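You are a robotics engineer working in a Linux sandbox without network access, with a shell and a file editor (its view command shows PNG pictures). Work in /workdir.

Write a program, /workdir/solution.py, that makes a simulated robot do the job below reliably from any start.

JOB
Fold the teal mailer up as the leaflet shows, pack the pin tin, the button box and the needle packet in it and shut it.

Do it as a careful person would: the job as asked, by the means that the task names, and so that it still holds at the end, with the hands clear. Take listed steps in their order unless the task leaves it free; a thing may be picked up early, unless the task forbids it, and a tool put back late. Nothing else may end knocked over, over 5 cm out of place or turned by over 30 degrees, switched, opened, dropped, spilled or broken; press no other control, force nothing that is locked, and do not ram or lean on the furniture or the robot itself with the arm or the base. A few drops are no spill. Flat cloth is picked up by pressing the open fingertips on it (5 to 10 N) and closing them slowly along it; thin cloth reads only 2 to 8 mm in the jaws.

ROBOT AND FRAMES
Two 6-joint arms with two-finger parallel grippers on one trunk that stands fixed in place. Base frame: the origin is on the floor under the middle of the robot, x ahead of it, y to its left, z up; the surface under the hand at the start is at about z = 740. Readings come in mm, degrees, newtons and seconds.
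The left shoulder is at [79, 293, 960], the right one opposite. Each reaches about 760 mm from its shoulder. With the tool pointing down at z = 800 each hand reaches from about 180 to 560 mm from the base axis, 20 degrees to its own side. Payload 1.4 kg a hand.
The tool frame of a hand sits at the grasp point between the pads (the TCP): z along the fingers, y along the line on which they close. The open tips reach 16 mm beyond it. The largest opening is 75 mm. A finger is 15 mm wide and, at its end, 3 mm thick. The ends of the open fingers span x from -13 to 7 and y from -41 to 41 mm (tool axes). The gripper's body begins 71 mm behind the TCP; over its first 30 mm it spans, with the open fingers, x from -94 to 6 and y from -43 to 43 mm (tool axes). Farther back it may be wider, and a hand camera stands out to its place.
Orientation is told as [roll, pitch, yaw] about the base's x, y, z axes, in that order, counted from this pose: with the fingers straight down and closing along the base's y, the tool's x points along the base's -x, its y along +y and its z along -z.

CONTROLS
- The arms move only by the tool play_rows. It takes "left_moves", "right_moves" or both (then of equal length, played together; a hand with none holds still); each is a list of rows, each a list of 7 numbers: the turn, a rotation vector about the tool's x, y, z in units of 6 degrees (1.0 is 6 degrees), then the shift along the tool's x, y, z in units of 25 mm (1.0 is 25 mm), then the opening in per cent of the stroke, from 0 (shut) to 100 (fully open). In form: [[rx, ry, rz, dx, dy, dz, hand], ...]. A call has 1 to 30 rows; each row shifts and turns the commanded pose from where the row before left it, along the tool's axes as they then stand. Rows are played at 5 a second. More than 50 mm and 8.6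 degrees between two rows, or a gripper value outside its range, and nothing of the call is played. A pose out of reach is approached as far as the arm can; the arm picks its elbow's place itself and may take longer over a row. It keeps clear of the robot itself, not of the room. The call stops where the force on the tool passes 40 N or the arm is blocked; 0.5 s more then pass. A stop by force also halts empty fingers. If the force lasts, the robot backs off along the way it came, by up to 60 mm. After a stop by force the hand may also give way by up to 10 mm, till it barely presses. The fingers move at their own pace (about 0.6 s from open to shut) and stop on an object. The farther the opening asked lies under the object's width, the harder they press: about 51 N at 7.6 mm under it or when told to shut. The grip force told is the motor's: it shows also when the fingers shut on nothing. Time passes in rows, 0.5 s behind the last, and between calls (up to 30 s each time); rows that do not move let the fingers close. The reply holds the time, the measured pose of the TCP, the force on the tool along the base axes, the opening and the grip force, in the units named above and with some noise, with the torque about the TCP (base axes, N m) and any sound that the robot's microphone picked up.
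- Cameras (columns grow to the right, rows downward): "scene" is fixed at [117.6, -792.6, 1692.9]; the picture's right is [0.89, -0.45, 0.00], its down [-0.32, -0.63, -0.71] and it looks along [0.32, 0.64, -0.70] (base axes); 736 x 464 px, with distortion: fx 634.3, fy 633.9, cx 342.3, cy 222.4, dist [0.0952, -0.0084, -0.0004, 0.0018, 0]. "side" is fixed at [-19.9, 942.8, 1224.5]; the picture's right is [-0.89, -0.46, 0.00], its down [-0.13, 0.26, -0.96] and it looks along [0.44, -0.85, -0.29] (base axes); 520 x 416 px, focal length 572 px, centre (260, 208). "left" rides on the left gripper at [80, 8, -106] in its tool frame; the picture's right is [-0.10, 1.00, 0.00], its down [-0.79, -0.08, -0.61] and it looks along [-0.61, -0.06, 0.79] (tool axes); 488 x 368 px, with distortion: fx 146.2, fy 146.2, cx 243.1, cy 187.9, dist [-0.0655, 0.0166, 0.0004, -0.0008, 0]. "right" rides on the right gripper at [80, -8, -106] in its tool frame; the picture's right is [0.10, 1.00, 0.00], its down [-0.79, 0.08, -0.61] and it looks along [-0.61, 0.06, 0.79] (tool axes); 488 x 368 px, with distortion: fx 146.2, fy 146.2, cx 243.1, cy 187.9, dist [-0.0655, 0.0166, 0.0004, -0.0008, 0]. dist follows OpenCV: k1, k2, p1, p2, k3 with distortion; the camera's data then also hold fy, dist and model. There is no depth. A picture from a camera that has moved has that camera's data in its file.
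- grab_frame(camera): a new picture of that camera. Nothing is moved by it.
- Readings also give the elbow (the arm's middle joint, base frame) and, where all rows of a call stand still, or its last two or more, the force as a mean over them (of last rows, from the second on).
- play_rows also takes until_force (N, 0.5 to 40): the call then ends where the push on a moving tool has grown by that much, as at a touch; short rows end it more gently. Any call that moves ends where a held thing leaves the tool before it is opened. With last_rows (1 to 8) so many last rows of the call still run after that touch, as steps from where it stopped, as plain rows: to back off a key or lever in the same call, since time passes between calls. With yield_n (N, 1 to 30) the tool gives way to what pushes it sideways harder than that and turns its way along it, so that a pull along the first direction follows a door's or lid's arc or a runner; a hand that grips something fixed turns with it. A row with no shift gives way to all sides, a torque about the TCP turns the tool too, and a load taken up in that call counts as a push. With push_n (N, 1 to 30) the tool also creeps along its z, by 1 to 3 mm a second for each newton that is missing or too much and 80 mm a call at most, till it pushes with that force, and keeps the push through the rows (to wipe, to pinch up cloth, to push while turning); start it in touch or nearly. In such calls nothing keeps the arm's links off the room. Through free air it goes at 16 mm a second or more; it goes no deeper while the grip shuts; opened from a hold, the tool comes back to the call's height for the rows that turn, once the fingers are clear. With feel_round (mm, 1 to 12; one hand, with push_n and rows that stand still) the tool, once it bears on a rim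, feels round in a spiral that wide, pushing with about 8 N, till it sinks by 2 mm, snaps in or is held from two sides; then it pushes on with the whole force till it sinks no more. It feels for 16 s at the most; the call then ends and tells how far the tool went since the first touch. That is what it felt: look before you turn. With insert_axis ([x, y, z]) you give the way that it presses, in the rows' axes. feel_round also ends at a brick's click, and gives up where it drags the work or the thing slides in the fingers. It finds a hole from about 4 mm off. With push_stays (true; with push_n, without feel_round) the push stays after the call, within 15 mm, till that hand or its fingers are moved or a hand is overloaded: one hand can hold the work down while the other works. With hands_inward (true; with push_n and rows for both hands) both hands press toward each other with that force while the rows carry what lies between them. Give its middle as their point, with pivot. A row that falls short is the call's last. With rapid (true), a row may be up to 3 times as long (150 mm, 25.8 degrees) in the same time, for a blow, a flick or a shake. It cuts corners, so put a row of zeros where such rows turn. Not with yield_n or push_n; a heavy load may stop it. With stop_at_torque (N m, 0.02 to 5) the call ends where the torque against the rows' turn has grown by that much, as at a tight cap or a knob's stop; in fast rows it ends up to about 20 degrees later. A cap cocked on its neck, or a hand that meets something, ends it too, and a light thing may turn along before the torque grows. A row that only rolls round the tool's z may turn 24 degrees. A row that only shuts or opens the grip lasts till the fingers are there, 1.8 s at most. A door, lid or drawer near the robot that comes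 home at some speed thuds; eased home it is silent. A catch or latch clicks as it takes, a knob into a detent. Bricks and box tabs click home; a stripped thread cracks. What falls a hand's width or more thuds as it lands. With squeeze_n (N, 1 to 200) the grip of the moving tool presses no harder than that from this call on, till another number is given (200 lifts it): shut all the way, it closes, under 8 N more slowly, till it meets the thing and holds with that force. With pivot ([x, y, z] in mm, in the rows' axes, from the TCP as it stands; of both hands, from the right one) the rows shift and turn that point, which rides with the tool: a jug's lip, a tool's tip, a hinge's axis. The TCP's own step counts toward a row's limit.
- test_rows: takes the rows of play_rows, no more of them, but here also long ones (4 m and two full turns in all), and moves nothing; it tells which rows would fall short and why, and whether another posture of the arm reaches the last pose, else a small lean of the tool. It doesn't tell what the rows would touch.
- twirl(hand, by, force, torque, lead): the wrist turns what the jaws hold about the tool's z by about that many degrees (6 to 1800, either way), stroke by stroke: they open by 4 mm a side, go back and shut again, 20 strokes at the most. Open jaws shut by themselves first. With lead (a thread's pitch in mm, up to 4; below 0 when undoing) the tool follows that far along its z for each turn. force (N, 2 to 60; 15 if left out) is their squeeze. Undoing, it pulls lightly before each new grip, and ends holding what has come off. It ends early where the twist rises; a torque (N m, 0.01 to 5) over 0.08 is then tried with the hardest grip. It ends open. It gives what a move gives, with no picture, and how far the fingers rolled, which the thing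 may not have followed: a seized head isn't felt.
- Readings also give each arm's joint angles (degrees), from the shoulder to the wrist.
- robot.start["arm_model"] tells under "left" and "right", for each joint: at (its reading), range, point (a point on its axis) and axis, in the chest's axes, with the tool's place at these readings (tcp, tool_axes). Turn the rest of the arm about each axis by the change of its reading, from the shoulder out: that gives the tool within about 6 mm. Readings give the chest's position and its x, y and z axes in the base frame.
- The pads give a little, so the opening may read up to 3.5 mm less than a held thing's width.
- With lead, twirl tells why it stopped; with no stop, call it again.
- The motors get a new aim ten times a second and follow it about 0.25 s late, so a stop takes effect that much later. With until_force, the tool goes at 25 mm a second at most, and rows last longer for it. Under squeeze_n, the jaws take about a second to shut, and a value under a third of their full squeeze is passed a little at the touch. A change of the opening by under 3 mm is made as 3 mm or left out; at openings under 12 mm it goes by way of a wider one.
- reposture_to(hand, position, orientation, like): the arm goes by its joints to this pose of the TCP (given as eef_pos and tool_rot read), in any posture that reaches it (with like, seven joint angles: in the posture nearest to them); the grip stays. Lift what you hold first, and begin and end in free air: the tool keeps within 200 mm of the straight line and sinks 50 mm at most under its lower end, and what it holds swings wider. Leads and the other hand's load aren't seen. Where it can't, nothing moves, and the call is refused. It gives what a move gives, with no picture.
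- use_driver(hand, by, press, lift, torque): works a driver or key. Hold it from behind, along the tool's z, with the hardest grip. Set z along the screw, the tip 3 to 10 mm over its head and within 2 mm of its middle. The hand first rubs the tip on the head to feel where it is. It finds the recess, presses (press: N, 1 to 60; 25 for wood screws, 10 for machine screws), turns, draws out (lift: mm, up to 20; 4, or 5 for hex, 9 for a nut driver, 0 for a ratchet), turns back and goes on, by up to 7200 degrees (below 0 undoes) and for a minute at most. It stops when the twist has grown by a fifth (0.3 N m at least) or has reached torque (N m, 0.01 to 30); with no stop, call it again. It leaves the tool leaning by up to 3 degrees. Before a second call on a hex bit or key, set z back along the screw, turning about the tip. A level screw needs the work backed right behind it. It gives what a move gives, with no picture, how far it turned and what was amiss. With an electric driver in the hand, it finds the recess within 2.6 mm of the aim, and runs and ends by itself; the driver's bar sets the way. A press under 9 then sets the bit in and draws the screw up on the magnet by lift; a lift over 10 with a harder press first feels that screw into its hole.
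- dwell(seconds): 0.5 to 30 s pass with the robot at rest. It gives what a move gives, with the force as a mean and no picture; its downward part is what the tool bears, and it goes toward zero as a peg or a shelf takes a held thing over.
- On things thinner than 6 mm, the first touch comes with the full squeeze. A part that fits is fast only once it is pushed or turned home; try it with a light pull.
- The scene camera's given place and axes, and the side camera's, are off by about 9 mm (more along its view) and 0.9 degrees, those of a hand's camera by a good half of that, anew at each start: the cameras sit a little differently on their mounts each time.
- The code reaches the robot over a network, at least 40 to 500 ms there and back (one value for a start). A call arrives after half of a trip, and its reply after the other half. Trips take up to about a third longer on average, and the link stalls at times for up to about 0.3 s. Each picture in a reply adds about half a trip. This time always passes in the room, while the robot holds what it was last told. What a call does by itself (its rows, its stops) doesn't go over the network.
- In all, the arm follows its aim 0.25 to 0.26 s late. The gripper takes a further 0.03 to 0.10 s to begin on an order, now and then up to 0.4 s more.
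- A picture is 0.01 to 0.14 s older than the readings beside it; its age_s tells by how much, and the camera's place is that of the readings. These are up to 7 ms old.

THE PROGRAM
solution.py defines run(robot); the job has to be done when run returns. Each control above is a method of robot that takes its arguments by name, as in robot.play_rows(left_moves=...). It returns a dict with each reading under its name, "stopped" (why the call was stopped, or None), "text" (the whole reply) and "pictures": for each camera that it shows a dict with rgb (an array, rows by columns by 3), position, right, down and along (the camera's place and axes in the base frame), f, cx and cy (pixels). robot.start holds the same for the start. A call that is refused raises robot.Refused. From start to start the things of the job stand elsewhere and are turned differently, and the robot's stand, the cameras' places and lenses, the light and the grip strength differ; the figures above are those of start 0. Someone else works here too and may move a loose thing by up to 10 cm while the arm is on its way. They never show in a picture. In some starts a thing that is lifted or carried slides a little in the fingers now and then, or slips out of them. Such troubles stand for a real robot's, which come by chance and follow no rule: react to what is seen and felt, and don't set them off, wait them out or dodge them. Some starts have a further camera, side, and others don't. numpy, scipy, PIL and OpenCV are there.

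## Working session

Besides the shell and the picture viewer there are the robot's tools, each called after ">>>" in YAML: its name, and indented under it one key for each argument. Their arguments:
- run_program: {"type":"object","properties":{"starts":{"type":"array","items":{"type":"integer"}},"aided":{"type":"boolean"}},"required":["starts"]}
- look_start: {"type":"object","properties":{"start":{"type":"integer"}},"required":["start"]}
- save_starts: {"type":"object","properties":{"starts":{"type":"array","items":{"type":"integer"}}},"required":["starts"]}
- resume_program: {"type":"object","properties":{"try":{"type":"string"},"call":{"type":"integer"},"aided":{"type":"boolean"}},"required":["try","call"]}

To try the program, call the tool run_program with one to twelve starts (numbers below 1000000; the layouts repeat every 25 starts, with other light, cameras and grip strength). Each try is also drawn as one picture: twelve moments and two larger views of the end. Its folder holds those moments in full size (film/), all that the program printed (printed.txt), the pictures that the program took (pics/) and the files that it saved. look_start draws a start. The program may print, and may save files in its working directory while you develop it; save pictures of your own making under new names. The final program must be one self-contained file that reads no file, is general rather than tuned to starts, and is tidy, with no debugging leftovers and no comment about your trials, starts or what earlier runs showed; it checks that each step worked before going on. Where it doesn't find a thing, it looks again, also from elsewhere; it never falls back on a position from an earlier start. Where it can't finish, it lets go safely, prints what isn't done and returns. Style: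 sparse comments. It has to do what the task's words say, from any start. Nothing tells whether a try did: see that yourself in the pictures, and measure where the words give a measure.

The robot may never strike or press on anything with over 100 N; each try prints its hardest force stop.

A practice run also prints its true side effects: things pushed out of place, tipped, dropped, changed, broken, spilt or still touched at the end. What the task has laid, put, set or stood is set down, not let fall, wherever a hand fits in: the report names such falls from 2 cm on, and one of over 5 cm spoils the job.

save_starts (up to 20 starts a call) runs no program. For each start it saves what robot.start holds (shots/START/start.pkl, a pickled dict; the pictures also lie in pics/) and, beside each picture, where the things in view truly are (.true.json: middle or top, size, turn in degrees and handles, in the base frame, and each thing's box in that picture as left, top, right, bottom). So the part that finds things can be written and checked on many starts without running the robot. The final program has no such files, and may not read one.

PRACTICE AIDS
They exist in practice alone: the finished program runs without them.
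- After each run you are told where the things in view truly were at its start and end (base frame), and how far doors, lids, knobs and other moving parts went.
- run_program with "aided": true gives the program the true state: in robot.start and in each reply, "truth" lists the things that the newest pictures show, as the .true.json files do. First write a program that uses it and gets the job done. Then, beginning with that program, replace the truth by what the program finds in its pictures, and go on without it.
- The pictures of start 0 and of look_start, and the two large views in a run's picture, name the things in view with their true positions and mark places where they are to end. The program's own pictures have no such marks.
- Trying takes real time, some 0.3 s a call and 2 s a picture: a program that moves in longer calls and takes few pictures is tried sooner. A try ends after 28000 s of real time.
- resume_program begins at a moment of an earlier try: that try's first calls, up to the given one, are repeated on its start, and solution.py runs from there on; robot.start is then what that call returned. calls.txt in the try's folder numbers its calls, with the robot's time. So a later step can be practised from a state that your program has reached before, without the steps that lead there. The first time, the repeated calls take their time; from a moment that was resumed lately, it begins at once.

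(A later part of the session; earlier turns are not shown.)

```bash
cd /workdir && cat src/e_rig.py src/g_bench.py
```

```text
# ---------------------------------------------------------------- motion

JOINT_WEIGHTS = np.array([1, 1, 1, 1, 1, 0.5])


class Rig:
    """Moves both arms by true poses and keeps them clear of the room and of each other."""

    def __init__(self, robot):
        self.robot = robot
        self.arms = self.left, self.right = [Arm(name, robot.start) for name in ("left", "right")]
        self.left.other, self.right.other = self.right, self.left
        self.random = np.random.default_rng(1)
        self.near, self.far, self.left_end, self.right_end = 0.0, np.full(GRID.shape[1], 520.0), 0.0, 1e3
        self.middle, self.platform = 0.0, np.array([186.0, 872.0])
        self.clicks = 0
        self.settle()

    def note(self, reply):
        for arm in self.arms:
            arm.reply = reply
        return self.listen(reply)

    def listen(self, reply):
        self.clicks += bool(re.search(r"heard:.*click", reply["text"]))
        return reply

    def settle(self):
        for arm in self.arms:
            arm.command, arm.aim = arm.reading, arm.pose

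    def wait(self, seconds):
        self.note(self.robot.dwell(seconds=seconds))

    def picture(self, arm):
        return View(arm, self.listen(self.robot.grab_frame(camera=arm.name))["pictures"][arm.name])

    def move(self, arm, poses, opening=None, step=20, rest=1):
        """Goes through the poses. A single opening is set at once, a list of them along the way."""
        poses = np.reshape(poses, (-1, 4, 4))
        if opening is not None and not np.ndim(opening):
            arm.opening, opening = opening, None
        self.play([{arm: (T, arm.opening if opening is None else opening[i])} for i, T in enumerate(poses)], step, rest)

    def move_both(self, legs, step=20, rest=1):
        self.play([{arm: (T, arm.opening) for arm, T in leg.items()} for leg in legs], step, rest)

    def jaws(self, arm, opening, rest=3):
        self.move(arm, arm.aim, opening, rest=rest)

    def play(self, legs, step, rest):
        rows, leg_of_row = {arm: [] for arm in self.arms}, []
        for index, leg in enumerate(legs):
            goals = {arm: leg.get(arm, (arm.aim, arm.opening)) for arm in self.arms}
            commands = {arm: arm.aim_at(goals[arm][0]) for arm in self.arms}
            changes = [inv(arm.command) @ commands[arm] for arm in self.arms]
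            count = 1 + int(max(max(np.linalg.norm(D[:3, 3]) / step, np.linalg.norm(rotvec_of(D)) / min(8, 0.7 * step))
                                for D in changes))
            for arm in self.arms:
                path = [blend(arm.command, commands[arm], t) for t in np.linspace(0, 1, count + 1)]
                for A, B, opening in zip(path, path[1:], np.linspace(arm.opening, goals[arm][1], count + 1)[1:]):
                    D = inv(A) @ B
                    rows[arm].append(np.r_[rotvec_of(D) / 6, D[:3, 3] / 25, min(100, opening / 0.75)].tolist())
                arm.command, arm.opening = commands[arm], goals[arm][1]
            leg_of_row += [index] * count
        for arm in self.arms:
            rows[arm] += [[0] * 6 + rows[arm][-1][6:]] * rest
        for first in range(0, len(leg_of_row) + rest, 30):
            moves = {arm.name + "_moves": rows[arm][first:first + 30] for arm in self.arms}
            reply = self.note(self.robot.play_rows(**moves))
            reason = reply["stopped"] or ("out of reach" if "out of reach" in reply["text"] else None)
            if reason:
                number = re.search(r"row (\d+)", reason)
                row = min(first + (int(number[1]) - 1 if number else 0), len(leg_of_row) - 1)
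                for arm in self.arms:
                    arm.command, arm.opening = arm.reading, rows[arm][row][6] * 0.75
                if "left the tool" in reason:
                    return self.play(legs[leg_of_row[row]:], step, rest)
                self.platform += 8 * ("robot's body" in reply["text"])
                self.settle()
                raise Setback(reason)

    def table_margins(self, points):
        """Room between points and the leaflet, the reels and the robot's platform."""
        x, y, z = points[:, :3].T
        return [np.interp(y, GRID[0, :, 1], self.far) + 0.3 * (z - TABLE) - x,
                np.maximum(y - self.right_end, z - TABLE - 90),
                np.maximum((points[:, [0, 2]] - self.platform).max(1), np.minimum(x - 86, 785 - z))]

    def margins(self, arm, T, opening, other, things):
        """Room left at a pose; `other` are the other arm's spheres, `things` a tree of points to keep off."""
        spheres = arm.spheres(T, opening)
        centres, index = spheres[:, :3], np.arange(len(spheres))
        housing = np.linalg.norm(centres - apply(arm.mirror, SHOULDER - 20 * Z), axis=1) - 90
        gaps = self.table_margins(centres) + [
            np.where(index < len(index) - 20, housing, np.inf),
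            np.where(index < 24, np.inf, centres[:, 2] - TABLE + 8),
            (cdist(centres, other[:, :3]) - other[:, 3]).min(1) - 5,
            things.query(centres, distance_upper_bound=120)[0]]
        return np.r_[(gaps - spheres[:, 3]).min(1), 3 * arm.solve(T)[1]]

    def clearance(self, arm, poses, opening, things):
        other = arm.other.spheres(arm.other.pose, arm.other.opening)
        return min(self.margins(arm, T, opening, other, things).min() for T in poses)

    def things(self):
        return cKDTree(np.zeros((1, 3)))

    def travel(self, arm, goal, opening=None):
        """Goes to a pose through free air, by the first route that leaves room."""
        opening = arm.opening if opening is None else opening
        widest, things = max(opening, arm.opening), self.things()
        wanted = min(20, self.clearance(arm, [arm.aim, goal], widest, things) - 2)

        def joints(T):
            return np.clip(arm.solve(T)[0], *(LIMITS.T + arm.errors[:6] + [[5], [-5]]))

        def route(lift_from, lift_to, by_home):
            stops = [raised(arm.aim, lift_from)] * (lift_from > 0) + [self.home_pose(arm)] * by_home
            stops = [arm.solve(arm.aim)[0], *map(joints, stops + [raised(goal, lift_to)] * (lift_to > 0)), arm.solve(goal)[0]]
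            return [arm.forward(q) for a, b in zip(stops, stops[1:])
                    for q in np.linspace(a, b, 2 + int((abs(b - a) / [4, 4, 5, 7, 7, 8]).max()))[1:]]

        best = -np.inf, None
        for choice in sorted(np.ndindex(4, 4, 2), key=lambda c: c[0] + c[1] + 2.5 * c[2]):
            poses = route(50 * choice[0], 50 * choice[1], choice[2])
            best = max(best, (self.clearance(arm, poses, widest, things), poses), key=lambda option: option[0])
            if best[0] >= wanted:
                break
        self.move(arm, best[1], opening, step=40)
        arm.true_up()

    def home_pose(self, arm):
        return tool([330, self.middle + 300 * arm.side, 905], lean(8, 8 * arm.side), 0.6 * arm.side * Y - X)

    def go_home(self, arm):
        if not np.allclose(arm.aim, self.home_pose(arm), atol=0.2):
            self.travel(arm, self.home_pose(arm))

    def viewpoints(self, arm, target, distance, count):
        """Poses from which the hand's camera sees the target over its fingers, with their joint angles."""
        options, things = [], self.things()
        for _ in range(4000):
            T = tool(np.zeros(3), lean(*self.random.uniform(-40, 40, 2)), np.array([*self.random.normal(size=2), 0]))
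            camera = T @ arm.mount
            sight = camera[:3, :3] @ unit(self.random.uniform([-0.5, -0.6, 1], [0.5, -0.2, 1]))
            T = pose(target - camera[:3, 3] - sight * distance * self.random.uniform(0.85, 1.2)) @ T
            if sight[2] < -0.7 and arm.solve(T)[1] > 10 and self.clearance(arm, [T], 75, things) > 25:
                options.append(T)
                if len(options) == count:
                    break
        options = options or [self.home_pose(arm)]
        return options, np.array([arm.solve(T)[0] for T in options]) * JOINT_WEIGHTS

    def tour(self, arm, target, distance, count):
        """Viewpoints that differ as much as they can."""
        options, angles = self.viewpoints(arm, target, distance, 12 * count)
        taken = []
        while len(taken) < min(count, len(options)):
            taken.append(cdist(angles, angles[taken] if taken else [angles.mean(0)]).min(1).argmax())
        return [options[i] for i in sorted(taken, key=lambda i: angles[i, 5])]

    def share_shown(self, arm, T, points):
        """The share of the points that the hand's camera sees, past its own fingers and the other arm."""
        camera, other = T @ arm.mount, arm.other.spheres(arm.other.pose, arm.other.opening)[::3]
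        local, centres = apply(inv(camera), points), apply(inv(camera), other[:, :3])
        u, v = (local[:, :2] / local[:, 2:].clip(1)).T
        nearest = (centres @ local.T / (local**2).sum(1)).clip(0, 1)[..., None] * local
        hidden = (np.linalg.norm(nearest - centres[:, None], axis=2) < other[:, 3:] + 7).any(0)
        return np.mean((abs(u) < 1.6) & (v > -1.2) & (v < (1.3 * abs(u) - 0.55).clip(-0.15, 1.2)) & ~hidden)

    def glances(self, arm, points, distance, like, count=3, merit=lambda eye: 0):
        """Pictures of some points: first a good one from a posture like the given one, then from elsewhere."""
        target = points.mean(0)
        options, angles = self.viewpoints(arm, target, distance, 60)
        eyes = np.array([(T @ arm.mount)[:3, 3] for T in options])
        scores = np.array([self.share_shown(arm, T, points) + merit(eye) + 0.4 * unit(eye - target)[2]
                           - 0.3 * np.linalg.norm(eye - target) / distance for T, eye in zip(options, eyes)])
        scores -= (1 - cdist(eyes, points).min(1) / 160).clip(0)
        scores -= np.linalg.norm(angles - arm.solve(like)[0] * JOINT_WEIGHTS, axis=1) / 700
        for _ in range(count):
            best = scores.argmax()
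            self.travel(arm, options[best])
            yield self.picture(arm)
            scores -= 0.5 * np.exp(-((np.linalg.norm(eyes - eyes[best], axis=1) / 130) ** 2))


# ---------------------------------------------------------------- the work place

class Bench(Rig):
    """Knows where the mailer and the items are, and moves them about the table."""

    def __init__(self, robot):
        super().__init__(robot)
        self.box = self.seen_by = self.laid_at = None
        self.expected, self.locked, self.clicks_before = {}, {}, {}
        self.sightings, self.rests = [], 0
        self.items = [Item("pin tin", "red", 56, 34, (-30.5, -18)), Item("button box", "yellow", 52, 34, (26.5, -18)),
                      Item("needle packet", "blue", 62, 26, (-1, 26))]

    @property
    def frame(self):
        return placement(self.box)

    def angle(self, name):
        return self.box[SLOT[name]]

    def loose_points(self, without=None):
        return np.vstack([np.zeros(3)] + [item.points(item.state) for item in self.items
                                          if item.state is not None and item is not without])

    def things(self, without=None):
        states = [] if self.box is None else [self.box, creased(self.box, self.expected)]
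        return cKDTree(np.vstack([self.loose_points(without)] + [MAILER.cloud(state) for state in states]))

    def work(self, arm, poses, *arguments, **options):
        """Moves through poses that are given in the mailer's frame."""
        self.move(arm, self.frame @ np.array(poses), *arguments, **options)

    def approach(self, arm, poses, step=12):
        self.work(arm, poses, step=step)
        arm.true_up()

    def sight_blank(self, view):
        """Measures the flat blank in a picture and refines the calibration with it."""
        spread = np.r_[30, 30, 20, 10, 4, 4, np.zeros(len(SLOT))]
        for known in (self.box, None):
            rough = find_blank(view) if known is None else climb(MAILER, known, {0: 16, 1: 16, 3: 4}, [view])[1]
            if rough is None:
                return False
            fit = Fit(MAILER, rough, spread, [view], reaches=(14, 9, 6, 4, 3, 2, 2))
            if fit.matched > 90 and fit.quality > 0.8:
                break
        else:
            return False
        if self.sightings and self.sightings[-1][2] == self.rests:
            practised = sum(seen.arm is view.arm for seen, *_ in self.sightings) > 3
            self.rests += np.hypot(*(fit.state - self.box)[:2]) > (15 if practised else 70)
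        self.sightings.append((view, fit, self.rests))
        self.box = calibrate(self.arms, self.sightings)
        self.settle()
        return True

    def survey(self):
        """Finds the blank, calibrates both arms on it and maps the table."""
        views = []
        for arm in self.arms:
            self.travel(arm, self.home_pose(arm), 75)
        for arm in self.arms[::-1]:
            views.append(self.picture(arm))
            self.sight_blank(views[-1])
        for arm in self.arms[::-1]:
            if self.box is None:
                any(map(self.sight_blank, self.glances(arm, around([400, -100, TABLE], 200), 380, arm.aim)))
        if self.box is None:
            raise Setback("the mailer is not to be seen")
        self.middle, self.far = np.clip(self.box[1], -200, 0), np.maximum(self.far, self.box[0] + 170)
        for arm in self.arms[::-1]:
            self.go_home(arm.other)
            for T in self.tour(arm, apply(self.frame, 35 * Y), 330, 5) + [self.home_pose(arm)]:
                self.travel(arm, T)
                views.append(self.picture(arm))
                self.sight_blank(views[-1])
            arm.tip_in_camera = find_fingertips(arm, [view for view in views if view.arm is arm])
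        self.box = calibrate(self.arms, self.sightings)
        self.settle()
        for view in views:
            view.camera = view.camera_with(view.arm.errors)
        self.near, self.far, self.left_end, self.right_end = find_table(views, self.box)
        self.middle = min(self.left_end - 300, 0)
        for item in self.items:
            item.state = find_item(item, views, self.free_top())

    def free_top(self):
        x, y = GRID[..., 0], GRID[..., 1]
        return (x > self.near - 20) & (x < self.far + 30) & (y > self.right_end + 20) & (y < self.left_end + 20)

    def expect(self, angles):
        """Notes how creases should stand after the work that follows."""
        self.expected, self.seen_by = self.expected | angles, None

    def measure(self, views):
        """The mailer's state in these pictures, or None."""
        hoped = creased(self.box, self.expected)
        spread = creased(np.r_[10, 10, 0, 5, 0, 0, np.full(len(SLOT), 1.5)],
                         {"back": 6, "lid": 6} | {name: 4 if name in FLAPS else 12 for name in self.expected}
                         | dict.fromkeys(self.locked, 0))
        steps = {0: 8, 1: 8, 3: 4} | {SLOT[name]: 12 for name in self.expected
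                                      if name not in FLAPS and name[0] not in ("wall top", "inner wall")}
        starts = [self.box + share * (hoped - self.box) for share in (1, 0.7, 0.35, 0)[:4 if len(steps) > 3 else 1]]
        if len(views) > 1:
            starts += [hoped + np.pad([x, y], (0, len(hoped) - 2)) for x in (-70, 0, 70) for y in (-70, 0, 70)]
        tries = [climb(MAILER, start, steps, views, (3, 1, 0.5)[len(views) == 1:], 12) for start in starts]
        best = max(score for score, _ in tries)
        state = next(state for score, state in tries if score > best - 0.005 * abs(best) - 1)
        for reaches in ((9, 6, 4, 3), (3, 2, 2)):
            fit = Fit(MAILER, state, spread, views[-1:], reaches=reaches)
            state = fit.state
            for name in set(FLAPS) & set(self.expected):
                state = scan(state, name, self.expected[name], views)
        return state if fit.matched > 50 and fit.quality > 0.7 else None

    def register(self, view):
        """The mailer's frame as a close-up shows it, or None if it is not about where it was."""
        fit = Fit(MAILER, self.box, np.pad([8, 8, 0, 3], (0, len(self.box) - 4)), [view], reaches=(6, 4, 3, 2, 2))
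        return placement(fit.state) if fit.quality > 0.4 and np.linalg.norm(fit.state - self.box) < 10 else None

    def look(self, arm, like=None):
        """Measures the mailer's place and creases, from further viewpoints if one doesn't do."""
        def edge_on(eye):
            return -0.6 * np.mean([abs(unit(eye - middle) @ normal) for middle, normal in planes] or 0)

        if self.seen_by is arm:
            return
        hoped, views = creased(self.box, self.expected), []
        outline, flaps = MAILER.points(hoped), [name for name in self.expected if name in FLAPS]
        planes = [(outline[MAILER.part == SLOT[name] - 5].mean(0), MAILER.frame(hoped, name)[:3, 2]) for name in flaps]
        doubtful = np.isin(MAILER.part + 5, [SLOT[name] for name in flaps])
        points = np.r_[outline[::12], outline[doubtful][::2], MAILER.points(self.box)[doubtful][::2]]
        for view in self.glances(arm, points, 260, arm.aim if like is None else self.frame @ like, merit=edge_on):
            views.append(view)
            state = self.measure(views)
            if state is not None:
                for holder in self.arms:
                    if holder.hold is not None:
                        shift = apply(inv(placement(state)) @ holder.pose - holder.hold, TIP)
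                        holder.hold = pose(shift * [1, 1, 0]) @ holder.hold
                self.box, self.expected, self.seen_by = state, {}, arm
                return
        raise Setback("the mailer does not look as it should")

    def box_margins(self, cloud, frame, loose):
        points = apply(frame, cloud)
        return np.r_[np.min(self.table_margins(points), 1), loose.query(points, distance_upper_bound=80)[0].min(),
                     frame[0, 3] - self.near - 35] + 5

    def best_place(self, plans, yaw):
        """A place for the mailer with room for plans of (arm, poses, opening, the other hand's pose)."""
        loose, cloud = cKDTree(self.loose_points()), apply(inv(self.frame), MAILER.points(self.box)[::3])
        here = np.r_[self.box[:2], yaw + wrap(self.box[3] - yaw)]

        def crowding(place):
            frame = placement(flat_state(*place))
            margins = [self.box_margins(cloud, frame, loose)]
            for arm, poses, opening, other in plans:
                other = arm.other.spheres(self.home_pose(arm.other) if other is None else frame @ other, 3)
                margins += [self.margins(arm, frame @ T, opening, other, loose) for T in poses]
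            worst = np.min(margins[1:], 0)
            return np.logaddexp.reduce(-np.r_[margins[0], worst, 22] / 7) + ((place[2] - yaw) / 25) ** 2

        start = np.array([max(390, self.near + 60), self.middle, yaw])
        found = minimize(lambda place: crowding(place) + 0.3 * np.sum(((place - here)[:2] / 100) ** 2), start,
                         method="Nelder-Mead", options={"initial_simplex": start + np.r_[[[0, 0, 0]], np.diag([40, 40, 10])],
                                                        "maxfev": 90, "xatol": 3, "fatol": 0.02})
        return found.x, crowding(here) - crowding(found.x)

    def confined(self, place):
        """The nearest place at which the flat blank keeps clear of everything."""
        points = MAILER.points(flat_state(*place))
        y = place[1] + max(min(0, self.loose_points()[1:, 1].min(initial=self.left_end) - 20 - points[:, 1].max()),
                           self.right_end + 15 - points[:, 1].min())
        ahead = (np.interp(points[:, 1] + y - place[1], GRID[0, :, 1], self.far) - points[:, 0]).min() - 15
        return np.array([place[0] + min(ahead, max(0, 100 - points[:, 0].min(), self.near + 45 - place[0])), y, place[2]])

    def resting_on(self, arm, point):
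        """Shut fingers on a point of the blank, leaning as far as the reach asks."""
        toward = (apply(arm.mirror, SHOULDER) - point) * [1, 1, 0]
        leaning = np.interp(np.linalg.norm(toward), [400, 700], [8, 45])
        c, s = cos_sin(leaning)
        return tool(point, -Z * c - unit(toward) * s, toward, CORNER)

    def plan_slide(self, goal):
        """Each fingertip's track for one stroke toward a place, and where that leaves the blank."""
        here = np.r_[self.box[:2], goal[2] + wrap(self.box[3] - goal[2])]
        inside = np.vstack(MAILER.filling)
        inside = inside[cKDTree(MAILER.local[:, :3]).query(inside)[0] > 15] + Z * CARD / 2
        loose, best = cKDTree(self.loose_points()), None
        for most in (70, 45, 25):
            end = here + (goal - here) * min(1, most / (abs(goal - here)[2] + 1e-6))
            places = [here] + [self.confined(here + t * (end - here)) for t in np.linspace(0, 1, 9)[1:]]
            tracks = np.array([apply(placement(flat_state(*place)), inside) for place in places]).swapaxes(0, 1)
            tracks = tracks[(tracks[..., 0].min(1) > self.near + 18) & (tracks[..., 1].max(1) < self.left_end - 18)]
            pairs = tracks[self.random.integers(len(tracks), size=(600, 2))]
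            pairs = pairs[(pairs[:, 0, :, 1] - pairs[:, 1, :, 1]).min(1) > 40]
            levers = np.linalg.norm(pairs[:, 0, 0] - pairs[:, 1, 0], axis=1)
            for pair, lever in list(zip(pairs[levers > 130], levers[levers > 130]))[:80]:
                hands = [[self.resting_on(arm, point) for arm, point in zip(self.arms, points)] for points in zip(*pair[:, ::4])]
                room = min(self.margins(arm, T, 0, arm.other.spheres(other, 0), loose).min()
                           for both in hands for arm, T, other in zip(self.arms, both, both[::-1]))
                score = min(room, 25) + min(lever, 240) / 12 + 0.4 * np.min([T[2, 2] for both in hands for T in both]) * -50
                if room > 12 and (best is None or score > best[0]):
                    best = score, pair, places[-1]
            if best:
                break
        else:
            raise Setback("no way to slide the blank")
        return dict(zip(self.arms, best[1])), best[2]

    def slide_blank(self, goal):
        """One stroke toward a place, with a fingertip of each hand pressed on the blank."""
        def over(i, height):
            return {arm: raised(self.resting_on(arm, tracks[arm][i]), height) for arm in self.arms}

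        def pressing(i):
            ways = {arm: unit(np.gradient(tracks[arm], axis=0)[i] + 1e-6 * X) * (i > 0) for arm in self.arms}
            return {arm: arm.loaded(T, 9 * (0.55 * ways[arm] - Z) + extra[arm], CORNER) for arm, T in over(i, 0).items()}

        tracks, end = self.plan_slide(goal)
        extra = {arm: np.zeros(3) for arm in self.arms}
        for arm, T in over(0, 60).items():
            if self.clearance(arm, [T], 0, self.things()) < 25:
                self.go_home(arm.other)
            self.travel(arm, T, 0)
        self.move_both([over(0, 8)], rest=0)
        self.move_both([over(0, -2)], step=4)
        for stage in ([0], [0], [1, 2], [3, 4], [5, 6], [7, 8], [8]):
            self.move_both([pressing(i) for i in stage], step=12, rest=0)
            for arm in self.arms:
                lag = (tracks[arm][stage[-1]] - apply(arm.pose, CORNER)) * [1, 1, 0] * (stage[-1] > 0)
                extra[arm] = np.clip(extra[arm] + 0.15 * lag + 0.7 * (arm.force[2] - 10) * Z, -12, 7)
        self.move_both([{arm: raised(arm.pose, height) for arm in self.arms} for height in (1, 10)], step=8, rest=0)
        self.move_both([over(8, 70)])
        self.box, self.rests = flat_state(*end), self.rests + 1

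    def find_blank_again(self, arm):
        self.go_home(arm.other)
        if not any(map(self.sight_blank, self.glances(arm, MAILER.points(self.box)[::9], 300, arm.aim))):
            raise Setback("the blank is not to be seen")

    def pin_floor(self, arm, T, force):
        self.travel(arm, self.frame @ raised(T, 70), 0)
        self.approach(arm, raised(T, 8), 20)
        arm.hold = T
        self.press_floor(arm, force)

    def press_floor(self, arm, force):
        self.work(arm, raised(arm.hold, -3), step=5)
        arm.hold, self.seen_by = inv(self.frame) @ arm.pose, None
        self.move(arm, arm.loaded(arm.pose, -force * Z, CORNER), step=6)

    def unpin(self, arm):
        self.work(arm, arm.hold, step=6, rest=0)
        self.work(arm, backed(arm.hold, 130))
        arm.hold = None

    def grip_card(self, arm):
        self.jaws(arm, 0, rest=4)
        self.check_grip(arm)

    def check_grip(self, arm):
        if not 1 < arm.width < 4.5:
            raise Setback("the fingers do not hold the card")

    def take_wall(self, arm, leaning=50):
        """Holds the front wall, leaning out of the other hand's way; if need be, it first makes room for that."""
        T = wall_grip(arm.side, leaning)
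        self.go_home(arm.other)
        self.look(arm, T)
        if leaning > 10 and self.clearance(arm, self.frame @ [T, raised(T, 90)], 30, cKDTree(self.loose_points())) < 14:
            self.take_wall(arm, 10)
            self.hand_over(arm, arm)
            self.look(arm, T)
        T = turn(X * np.clip(90 - self.angle("front"), 1, 8) / 2, -46.5 * Y) @ T
        self.travel(arm, self.frame @ raised(T, 90), 30)
        self.approach(arm, T)
        self.grip_card(arm)
        arm.hold = T
        self.bear_down(arm)

    def hand_over(self, holder, taker):
        grip = wall_grip(taker.side)
        self.arrange(holder, [(taker, [grip, raised(grip, 90)], 30, None)], 90)
        self.let_go(holder)

    def bear_down(self, arm):
        self.move(arm, arm.loaded(self.frame @ arm.hold, -8 * Z), step=6)
        self.seen_by = None

    def let_go(self, arm):
        T, arm.hold, self.seen_by = arm.hold, None, None
        self.work(arm, T, step=6, rest=0)
        self.jaws(arm, 30)
        self.work(arm, [raised(T, 30), pose([70 * arm.side, 0, 80]) @ T])
        self.go_home(arm)

    def carry(self, arm, place):
        """Slides the mailer by the wall that this hand holds."""
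        self.go_home(arm.other)
        goal = np.r_[flat_state(*place)[:6], self.box[6:]]
        self.work(arm, arm.hold, step=6, rest=0)
        self.move(arm, [blend(self.frame, placement(goal), t) @ arm.hold for t in np.linspace(0.1, 1, 10)], step=12)
        self.box = goal
        self.bear_down(arm)
        self.check_grip(arm)

    def arrange(self, holder, plans, yaw):
        place, gain = self.best_place(plans + [(holder, [holder.hold], 3, None)], yaw)
        if gain > 0.4:
            self.carry(holder, place)

    def prepare(self, arm, poses, opening, yaw=90):
        """Has the other hand hold the mailer where this one has room for these poses, and looks at it."""
        holder = arm.other
        if arm.hold is not None:
            self.hand_over(arm, holder)
        if holder.hold is None:
            self.take_wall(holder)
        self.arrange(holder, [(arm, poses, opening, holder.hold)], yaw)
        self.look(arm, poses[0])

    def push(self, arm, legs, force, at=TIP):
        """Follows legs of (pose, direction) and adapts the force. Returns how far the point `at` fell short."""
        legs = [[(self.frame @ T, self.frame[:3, :3] @ way) for T, way in leg] for leg in legs]
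        for count, leg in enumerate(legs + 3 * [legs[-1][-1:]], 1):
            self.move(arm, [arm.loaded(T, force * way, at) for T, way in leg], step=8, rest=0)
            T, way = leg[-1]
            lag, give = (apply(T - arm.pose, at)) @ way, apply(arm.loaded(T, way, at) - T, at) @ way
            force = np.clip(force + 0.8 * lag / give, 0, 25)
            if count >= len(legs) and lag < 1:
                break
        return lag
```

```bash
cd /workdir && cat src/a_geometry.py src/b_arm.py src/f_poses.py
```

```text
"""Folds the teal mailer, packs the three items in it and shuts it.

Lengths are in mm and angles in degrees. The mailer's frame lies in the middle of its floor,
with x along the front wall and y toward the lid.
"""
import copy
import re

import cv2
import numpy as np
from scipy.ndimage import binary_opening, minimum_filter1d
from scipy.optimize import minimize
from scipy.spatial import cKDTree
from scipy.spatial.distance import cdist

X, Y, Z = np.eye(3)
TABLE = 740.0
CARD = 3.0
TIP = np.array([0.0, 0.0, 16.0])


class Setback(Exception):
    """A step did not go as planned."""


# ---------------------------------------------------------------- geometry

def unit(v):
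    return np.asarray(v, float) / np.linalg.norm(v)


def cos_sin(angle):
    return np.cos(np.radians(angle)), np.sin(np.radians(angle))


def wrap(angle, period=360):
    return (angle + period / 2) % period - period / 2


def pose(position=(0, 0, 0), rotvec=(0, 0, 0)):
    T = np.eye(4)
    T[:3, :3] = cv2.Rodrigues(np.radians(np.asarray(rotvec, float)))[0]
    T[:3, 3] = position
    return T


def turn(rotvec, about=(0, 0, 0)):
    T = pose(rotvec=rotvec)
    T[:3, 3] = about - T[:3, :3] @ about
    return T


def inv(T):
    return np.linalg.inv(T)


def rotvec_of(T):
    return np.degrees(cv2.Rodrigues(np.ascontiguousarray(T[:3, :3]))[0].ravel())


def apply(T, points):
    return np.asarray(points, float) @ T[:3, :3].T + T[:3, 3]


def blend(A, B, t):
    T = A @ pose(rotvec=t * rotvec_of(inv(A) @ B))
    T[:3, 3] = A[:3, 3] + t * (B[:3, 3] - A[:3, 3])
    return T


def raised(T, height):
    return pose(Z * height) @ T


def backed(T, distance):
    return T @ pose(-Z * distance)


def lean(toward_x=0.0, toward_y=0.0):
    """Direction of fingers that point down, with the wrist leaning by these angles."""
    return -unit([np.tan(np.radians(toward_x)), np.tan(np.radians(toward_y)), 1])


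def tool(point, along, camera_side, at=TIP):
    """Tool pose that puts the tool's point `at` on `point`."""
    z = unit(along)
    x = unit(camera_side - z * np.dot(camera_side, z))
    T = np.eye(4)
    T[:3, :3] = np.c_[x, np.cross(z, x), z]
    T[:3, 3] = point - T[:3, :3] @ at
    return T


def chain_end(lengths, folds):
    """End point and direction of a chain of hinged panels."""
    angles = np.cumsum(folds)
    return np.array(cos_sin(angles)) @ lengths, angles[-1]


def around(point, radius):
    return point + radius * np.array([[0, 0, 0]] + [[*cos_sin(angle), 0] for angle in range(0, 360, 45)])


def slopes(function, x, indices=None, step=0.05):
    """Derivatives of a vector function, one column for each index."""
    x = np.asarray(x, float)
    here = function(x)
    shifts = np.eye(len(x))[slice(None) if indices is None else indices]
    return np.stack([(function(x + step * shift) - here) / step for shift in shifts], -1)


# ---------------------------------------------------------------- arms

LIMITS = np.array([[-148, 173], [-88, 118], [24, 175], [-88, 88], [2, 178], [-118, 118]])
STIFFNESS = np.array([5, 5, 4, 0.25, 0.25, 0.2])  # N m per degree
FRICTION = np.array([0.18, 0.3, 0.2, 0.35, 0.3, 0.4])  # degrees by which a joint trails its aim
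ZEROED_AT = np.array([400.0, 300.0, 800.0])  # about here the readings fit whatever the joints' offsets
SHOULDER = np.array([60.0, 300.0, 960.0])
UPPER_ARM, FOREARM, ELBOW_KINK = 264.0, 252.24, 13.76
FINGER_HEIGHT = [0, 6, 12, 21, 28, 34, 42, 50, 59, 66, 76]
FINGER_BACK = [-8, -11, -17, -26, -33, -40, -52, -68, -88, -92, -92]
FINGER_THICKNESS = [3, 3, 3.5, 5, 7, 9, 12, 16, 21, 23, 23]


def finger_points(width, heights=FINGER_HEIGHT, across=7):
    points = []
    for height in heights:
        back = np.interp(height, FINGER_HEIGHT, FINGER_BACK)
        outer = width / 2 + np.interp(height, FINGER_HEIGHT, FINGER_THICKNESS)
        points += [[x, y, TIP[2] - height] for x in np.linspace(back, 7, 2 + int((7 - back) / across))
                   for y in (-outer, outer)]
    return np.array(points)


GRIPPER_SPHERES = np.array(
    [[x, y, z, 0] for x in np.linspace(-94, 6, 9) for y in np.linspace(-43, 43, 7) for z in (-71, -85)
     if abs(y) > 40 or x < -90 or x > 5]
    + [[-44, 0, z, 30] for z in range(-100, -170, -14)]
    + [[x, 0, -106, 6] for x in range(-10, 80, 12)] + [[80, 0, -108, 18]], float)


def camera_pose(picture):
    return tool(picture["position"], picture["along"], np.array(picture["right"]), np.zeros(3))


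class Arm:
    """Kinematics and calibration of one arm. All poses are true ones, not readings."""

    def __init__(self, name, reply):
        self.name, self.reply = name, reply
        self.side = 1 if name == "left" else -1
        self.mirror = np.diag([1.0, self.side, 1, 1])
        self.errors = np.zeros(18)  # joint offsets, the camera's shift and turn, the base's shift and turn
        self.base = np.eye(4)
        self.zeroed = self.solve(tool(apply(self.mirror, ZEROED_AT), -Z, -X, np.zeros(3)))[0]
        self.mount = inv(self.reading) @ camera_pose(reply["pictures"][name])
        self.tip_in_camera = None
        self.opening = self.width
        self.lead, self.trim = np.zeros((2, 6))  # what the commands add against friction and against sag
        self.other = self.aim = self.command = self.hold = None

    def links(self, q):
        radial = np.array([*cos_sin(-q[0]), 0])
        normal = np.array([-radial[1], radial[0], 0])
        c, s = cos_sin(np.array([q[1], q[1] + q[2] - ELBOW_KINK, q[1] + q[2] + q[3], q[4], q[5], q[1] + q[2]]))
        shoulder = SHOULDER + 20 * radial
        elbow = shoulder + UPPER_ARM * (radial * s[0] + Z * c[0])
        wrist = elbow + FOREARM * (radial * s[1] + Z * c[1])
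        forward, level = radial * s[2] + Z * c[2], radial * c[2] - Z * s[2]
        z = forward * s[3] - normal * c[3]
        x = level * c[4] - np.cross(z, level) * s[4]
        hand = wrist + 74 * forward
        T = tool(hand + 44 * x, z, x, -166.3 * Z)
        joints = np.array([shoulder, elbow, elbow + 60 * (Z * s[5] - radial * c[5]), wrist, hand, hand - 50 * level])
        return self.mirror @ T @ self.mirror, apply(self.mirror, joints)

    def nominal(self, q):
        return self.links(q)[0]

    def forward(self, q):
        return self.base @ self.nominal(q)

    def base_with(self, errors):
        here, there = self.nominal(self.zeroed)[:3, 3], self.nominal(self.zeroed + errors[:6])[:3, 3]
        return turn(errors[15:18], here) @ pose(errors[12:15] + here - there)

    def corrected(self, reading, joints, errors):
        return self.base_with(errors) @ self.nominal(joints + errors[:6]) @ inv(self.nominal(joints)) @ reading

    def solve(self, T):
        """Joint angles for a pose, and their least margin to the limits."""
        x, _, z, point = (self.mirror @ inv(self.base) @ T @ self.mirror)[:3].T
        hand = point - 44 * x - 166.3 * z - SHOULDER
        azimuth = np.degrees(np.arctan2(hand[1], hand[0]))
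        radial = np.array([*cos_sin(azimuth), 0])
        normal = np.array([-radial[1], radial[0], 0])
        pitch = np.degrees(np.arctan2(z @ radial, z[2]))
        c, s = cos_sin(pitch)
        out, up = hand @ radial - 74 * s - 20, hand[2] - 74 * c
        span = np.clip(np.hypot(out, up), 30, UPPER_ARM + FOREARM - 0.01)
        q2 = np.degrees(np.arctan2(out, up) - np.arccos((UPPER_ARM**2 + span**2 - FOREARM**2) / (2 * UPPER_ARM * span)))
        q3 = np.degrees(np.arccos((span**2 - UPPER_ARM**2 - FOREARM**2) / (2 * UPPER_ARM * FOREARM))) + ELBOW_KINK
        level = radial * c - Z * s
        q = np.array([-azimuth, q2, q3, wrap(pitch - q2 - q3), 90 + np.degrees(np.arcsin(np.clip(z @ normal, -1, 1))),
                      -np.degrees(np.arctan2(x @ np.cross(z, level), x @ level))])
        margins = (q - self.errors[:6] - LIMITS.T) * [[1], [-1]]
        return q, margins.min() - max(0, np.hypot(out, up) - span)

    def aim_at(self, T):
        """Sets the aim and returns the command that takes the tool there."""
        q = self.solve(T)[0]
        self.aim, self.lead = T, np.clip(self.lead + q - self.solve(self.aim)[0], -FRICTION, FRICTION)
        return self.nominal(q - self.errors[:6] + self.lead + self.trim) @ inv(self.forward(q)) @ T

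    def true_up(self):
        """At rest in free air: has the next command make up for what the tool is off its aim."""
        miss = self.solve(self.aim)[0] - self.solve(self.pose)[0]
        strain = self.lead + miss
        self.trim = np.clip(self.trim + strain - np.clip(strain, -FRICTION, FRICTION), -1.2, 1.2)
        self.lead = np.clip(strain + 3 * miss, -FRICTION, FRICTION)

    def loaded(self, T, force, at=TIP):
        """The aim at which the soft joints exert `force` while the tool rests at T."""
        q = self.solve(T)[0]
        torques = force @ slopes(lambda a: apply(self.forward(a), at), q) * np.degrees(1e-3)
        return self.forward(q + torques / STIFFNESS) @ inv(self.forward(q)) @ T

    def spheres(self, T, width):
        joints = apply(self.base, self.links(self.solve(T)[0])[1])
        hand = np.r_[np.pad(finger_points(width), ((0, 0), (0, 1))), GRIPPER_SPHERES]
        hand[:, :3] = apply(T, hand[:, :3])
        return np.vstack([hand] + [np.c_[np.linspace(joints[i], joints[i + 1], n), np.full(n, radius)]
                                   for i, n, radius in ((4, 4, 42), (3, 4, 38), (2, 10, 38), (1, 2, 52), (0, 8, 38))])

    @property
    def joints(self):
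        return np.delete(self.reply[self.name + "_joint angles"], 2)

    @property
    def reading(self):
        roll, pitch, yaw = self.reply[self.name + "_tool_rot"]
        return pose(self.reply[self.name + "_eef_pos"], Z * yaw) @ turn(Y * pitch) @ turn(X * roll) @ turn(Y * 180)

    @property
    def pose(self):
        return self.corrected(self.reading, self.joints, self.errors)

    @property
    def force(self):
        return np.array(self.reply[self.name + "_contact_force"])

    @property
    def width(self):
        return self.reply[self.name + "_gripper_width"]


# ---------------------------------------------------------------- hand poses in the mailer's frame

WALL, LID, TUCK = 55.0, 89.8, 48.7
LID_REACH = 67.0  # from the lid's crease to the fingertips that hold it
CORNER = np.array([7.0, 0.0, 16.0])


def across_crease(origin, outward, out, height, leaning, sideways=0, at=TIP):
    """Pose in the upright plane across a long crease, with the wrist leaning outward."""
    c, s = cos_sin(leaning)
    return tool(origin + outward * out + Z * height, -Z * c - outward * s, X, np.zeros(3)) @ turn(-Y * sideways) @ pose(-at)


def behind(out, height, leaning):
    return across_crease(46.5 * Y, Y, out, height, leaning, 10, CORNER)


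def before(out, height, leaning):
    return across_crease(25 * X - 46.5 * Y, -Y, out, height, leaning)


def tuck_lift_path(overlap):
    """A fingertip that bears on the tuck's edge takes it up by friction."""
    path = [behind(WALL + LID + TUCK + 3 - overlap, height, 0) for height in (-4.5, -1.5)]
    for rise, leaning in ((8, 8), (18, 22), (30, 35), (45, 45), (60, 48), (75, 48)):
        (out, height), angle = chain_end([WALL, LID, TUCK - overlap], rise * np.array([0.48, 0.39, 0.13]))
        path.append(behind(out + 3, height - 1.5, leaning))
    return path


def lid_grip(back, slope, reach=LID_REACH):
    return behind(*chain_end([WALL, reach], [back, slope - back])[0], 90 - slope)


def lid_push(back):
    """The held lid drives the back wall; a slight pull keeps the two from buckling while they are in line."""
    c, s = cos_sin(back)
    slope = np.interp(back, [5, 40, 100, 135], [27, 37, 62, 75])
    return lid_grip(back, slope, LID_REACH + 2 * (back < 90)), np.array([0, -s, c])


def front_grip(angle, reach=30):
    return before(*np.multiply(reach, cos_sin(angle)), 90 - angle)


def front_push(angle):
    c, s = cos_sin(angle)
    return before(44 * c + 3 * s, 44 * s - 3 * c, 52), np.array([0, s, c])


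def wall_grip(side, leaning=50):
    return tool([26 * side, -46.5, 35], lean(leaning * side, 0), side * X)


def ear_push(wall, side, angle):
    """Shut fingers that touch an ear's outer face, and the way they push."""
    def late(first, last):
        return np.interp(angle, [60, 120], [first, last])

    name = (wall + " ear", side)
    frame = MAILER.frame(creased(FLAT, {wall: 90 if wall == "front" else late(88, 78), name: angle}), name)
    if wall == "front":
        T = tool(apply(frame, [105 * side, -46.5 - late(20, 16), 0]), lean(52 * side, late(0, 12)), side * X)
    else:  # low on the ear, or its foot jams on the floor; slim side toward the lid's wing
        tip = apply(frame, [(108 if angle < 80 else 105) * side, 46.5 + late(11, 16), 0])
        T = tool(tip, lean(32 * side, late(10, -8)), 0.15 * Y - side * X)
    points = apply(inv(frame) @ T, finger_points(0, range(0, 66, 2), 2))
    outline = PANELS[name][3].astype(np.float32)
    depth = max(z for x, y, z in points if cv2.pointPolygonTest(outline, (x, y), False) >= 0)
    return pose(-frame[:3, 2] * (depth + CARD / 2)) @ T, frame[:3, 2]


def back_ear_grip(side, back):
    return tool(apply(turn(X * (back - 90)), [0, -22, 27]) + [75 * side, 46.5, 0], lean(4 * side, 7), Y)


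def beside(side, out, y, height, leaning, opening=0, finger=1):
    """Pose over a side flap with the upper (1) or the lower (-1) finger's tip at a point."""
    c, s = np.multiply(finger * (opening / 2 + 1.5), cos_sin(leaning))
    return tool([side * (out + c), y, height - s], lean(side * leaning, 0), Y)


def under_side(side):
    return [beside(side, 210, -15, 6, 45), beside(side, 176, -15, 6, 48)]


def side_path(side):
    """Poses and openings: the upper finger rolls the inner wall in while the lower one raises the outer."""
    path = []
    for outer, roll, leaning, opening in ((12, 6, 52, 0), (30, 14, 55, 0), (45, 20, 56, 10), (60, 28, 58, 35),
                                          (75, 36, 58, 50), (88, 45, 58, 52)):
        (out, height), angle = chain_end([55.1, 6.8, 33], [outer, roll / 2, roll / 2])
        c, s = cos_sin(angle)
        y = np.interp(outer, [12, 60], [-10, 18])
        path.append((beside(side, 78.3 + out + 3 * s, y, height - 3 * c, leaning, opening), opening))
    for height, leaning, opening in ((40, 45, 52), (38, 30, 50), (36, 15, 46), (34, 0, 40), (30, 0, 34), (26, 0, 28)):
        path.append((beside(side, 80, 18, height, leaning, opening, -1), opening))
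    return path


def side_angles(side, *angles):
    return {(name, side): angle for name, angle in zip(("outer wall", "wall top", "inner wall"), angles)}


def astride(side, height):
    return tool([75 * side, 18, height], -Z, Y)


def on_side(side):
    """Shut fingers on a side wall's top, turned so that their tips lie across it."""
    return tool([72 * side, 12, 57], -Z, Y - side * X)


def lid_frame(back, lid):
    return MAILER.frame(creased(FLAT, {"back": back, "lid": lid}), "lid") @ pose(101.5 * Y)


def wing_grip(side, back, lid, angle):
    outward = apply(turn(-side * Y * angle), side * X)
    c, s = cos_sin(20)
    return lid_frame(back, lid) @ tool([67 * side, 50, 0] + 29 * outward, -Y * c - outward * s, -outward)


def tuck_grip(side, back, lid, angle):
    c, s = cos_sin(33)
    return lid_frame(back, lid) @ pose(LID * Y, X * angle) @ tool([12 * side, 28, 0], -Y * c - side * X * s, side * X)


def wedge(side, lift, tilt, opening):
    """Pose with one fingertip on the lid's top, which stands at `lift`, and the other before the tuck."""
    (c, s), (c_side, s_side) = cos_sin(lift + tilt), cos_sin(30)
    point = apply(lid_frame(90, 90 - lift), [10, LID - 26, -CARD / 2]) - np.array([0, s, c]) * opening / 2
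    return tool(point, np.array([-side * s_side, c * c_side, -s * c_side]), side * X)


def wedge_opening(tilt, tuck):
    """The opening at which the second finger bends the tuck to this angle."""
    (c, s), (c_tuck, s_tuck) = cos_sin(tilt), cos_sin(180 - tuck - tilt)
    return (1.5 + (26 * c - 1.5 * s) * s_tuck) / c_tuck + 26 * s + 1.5 * c


def item_grip(yaw, leaning):
    """Pose in an item's frame; at yaw 0 and 180 the fingers close across its width."""
    return turn(Z * yaw) @ tool([0, 0, 3 + 7 * abs(cos_sin(leaning)[1]) - Item.HEIGHT / 2], lean(leaning, 0), X)


def packing_pose(item, x, y, yaw=0):
    """The hand with an item on the mailer's floor, tilted so that it leans away from the near wall."""
    tilt = 13 * np.sign(y)
    height = (CARD + item.HEIGHT + item.width * abs(cos_sin(tilt)[1])) / 2
    return pose([x, y, height], Z * yaw) @ turn(X * tilt) @ item_grip(0, 22)
```

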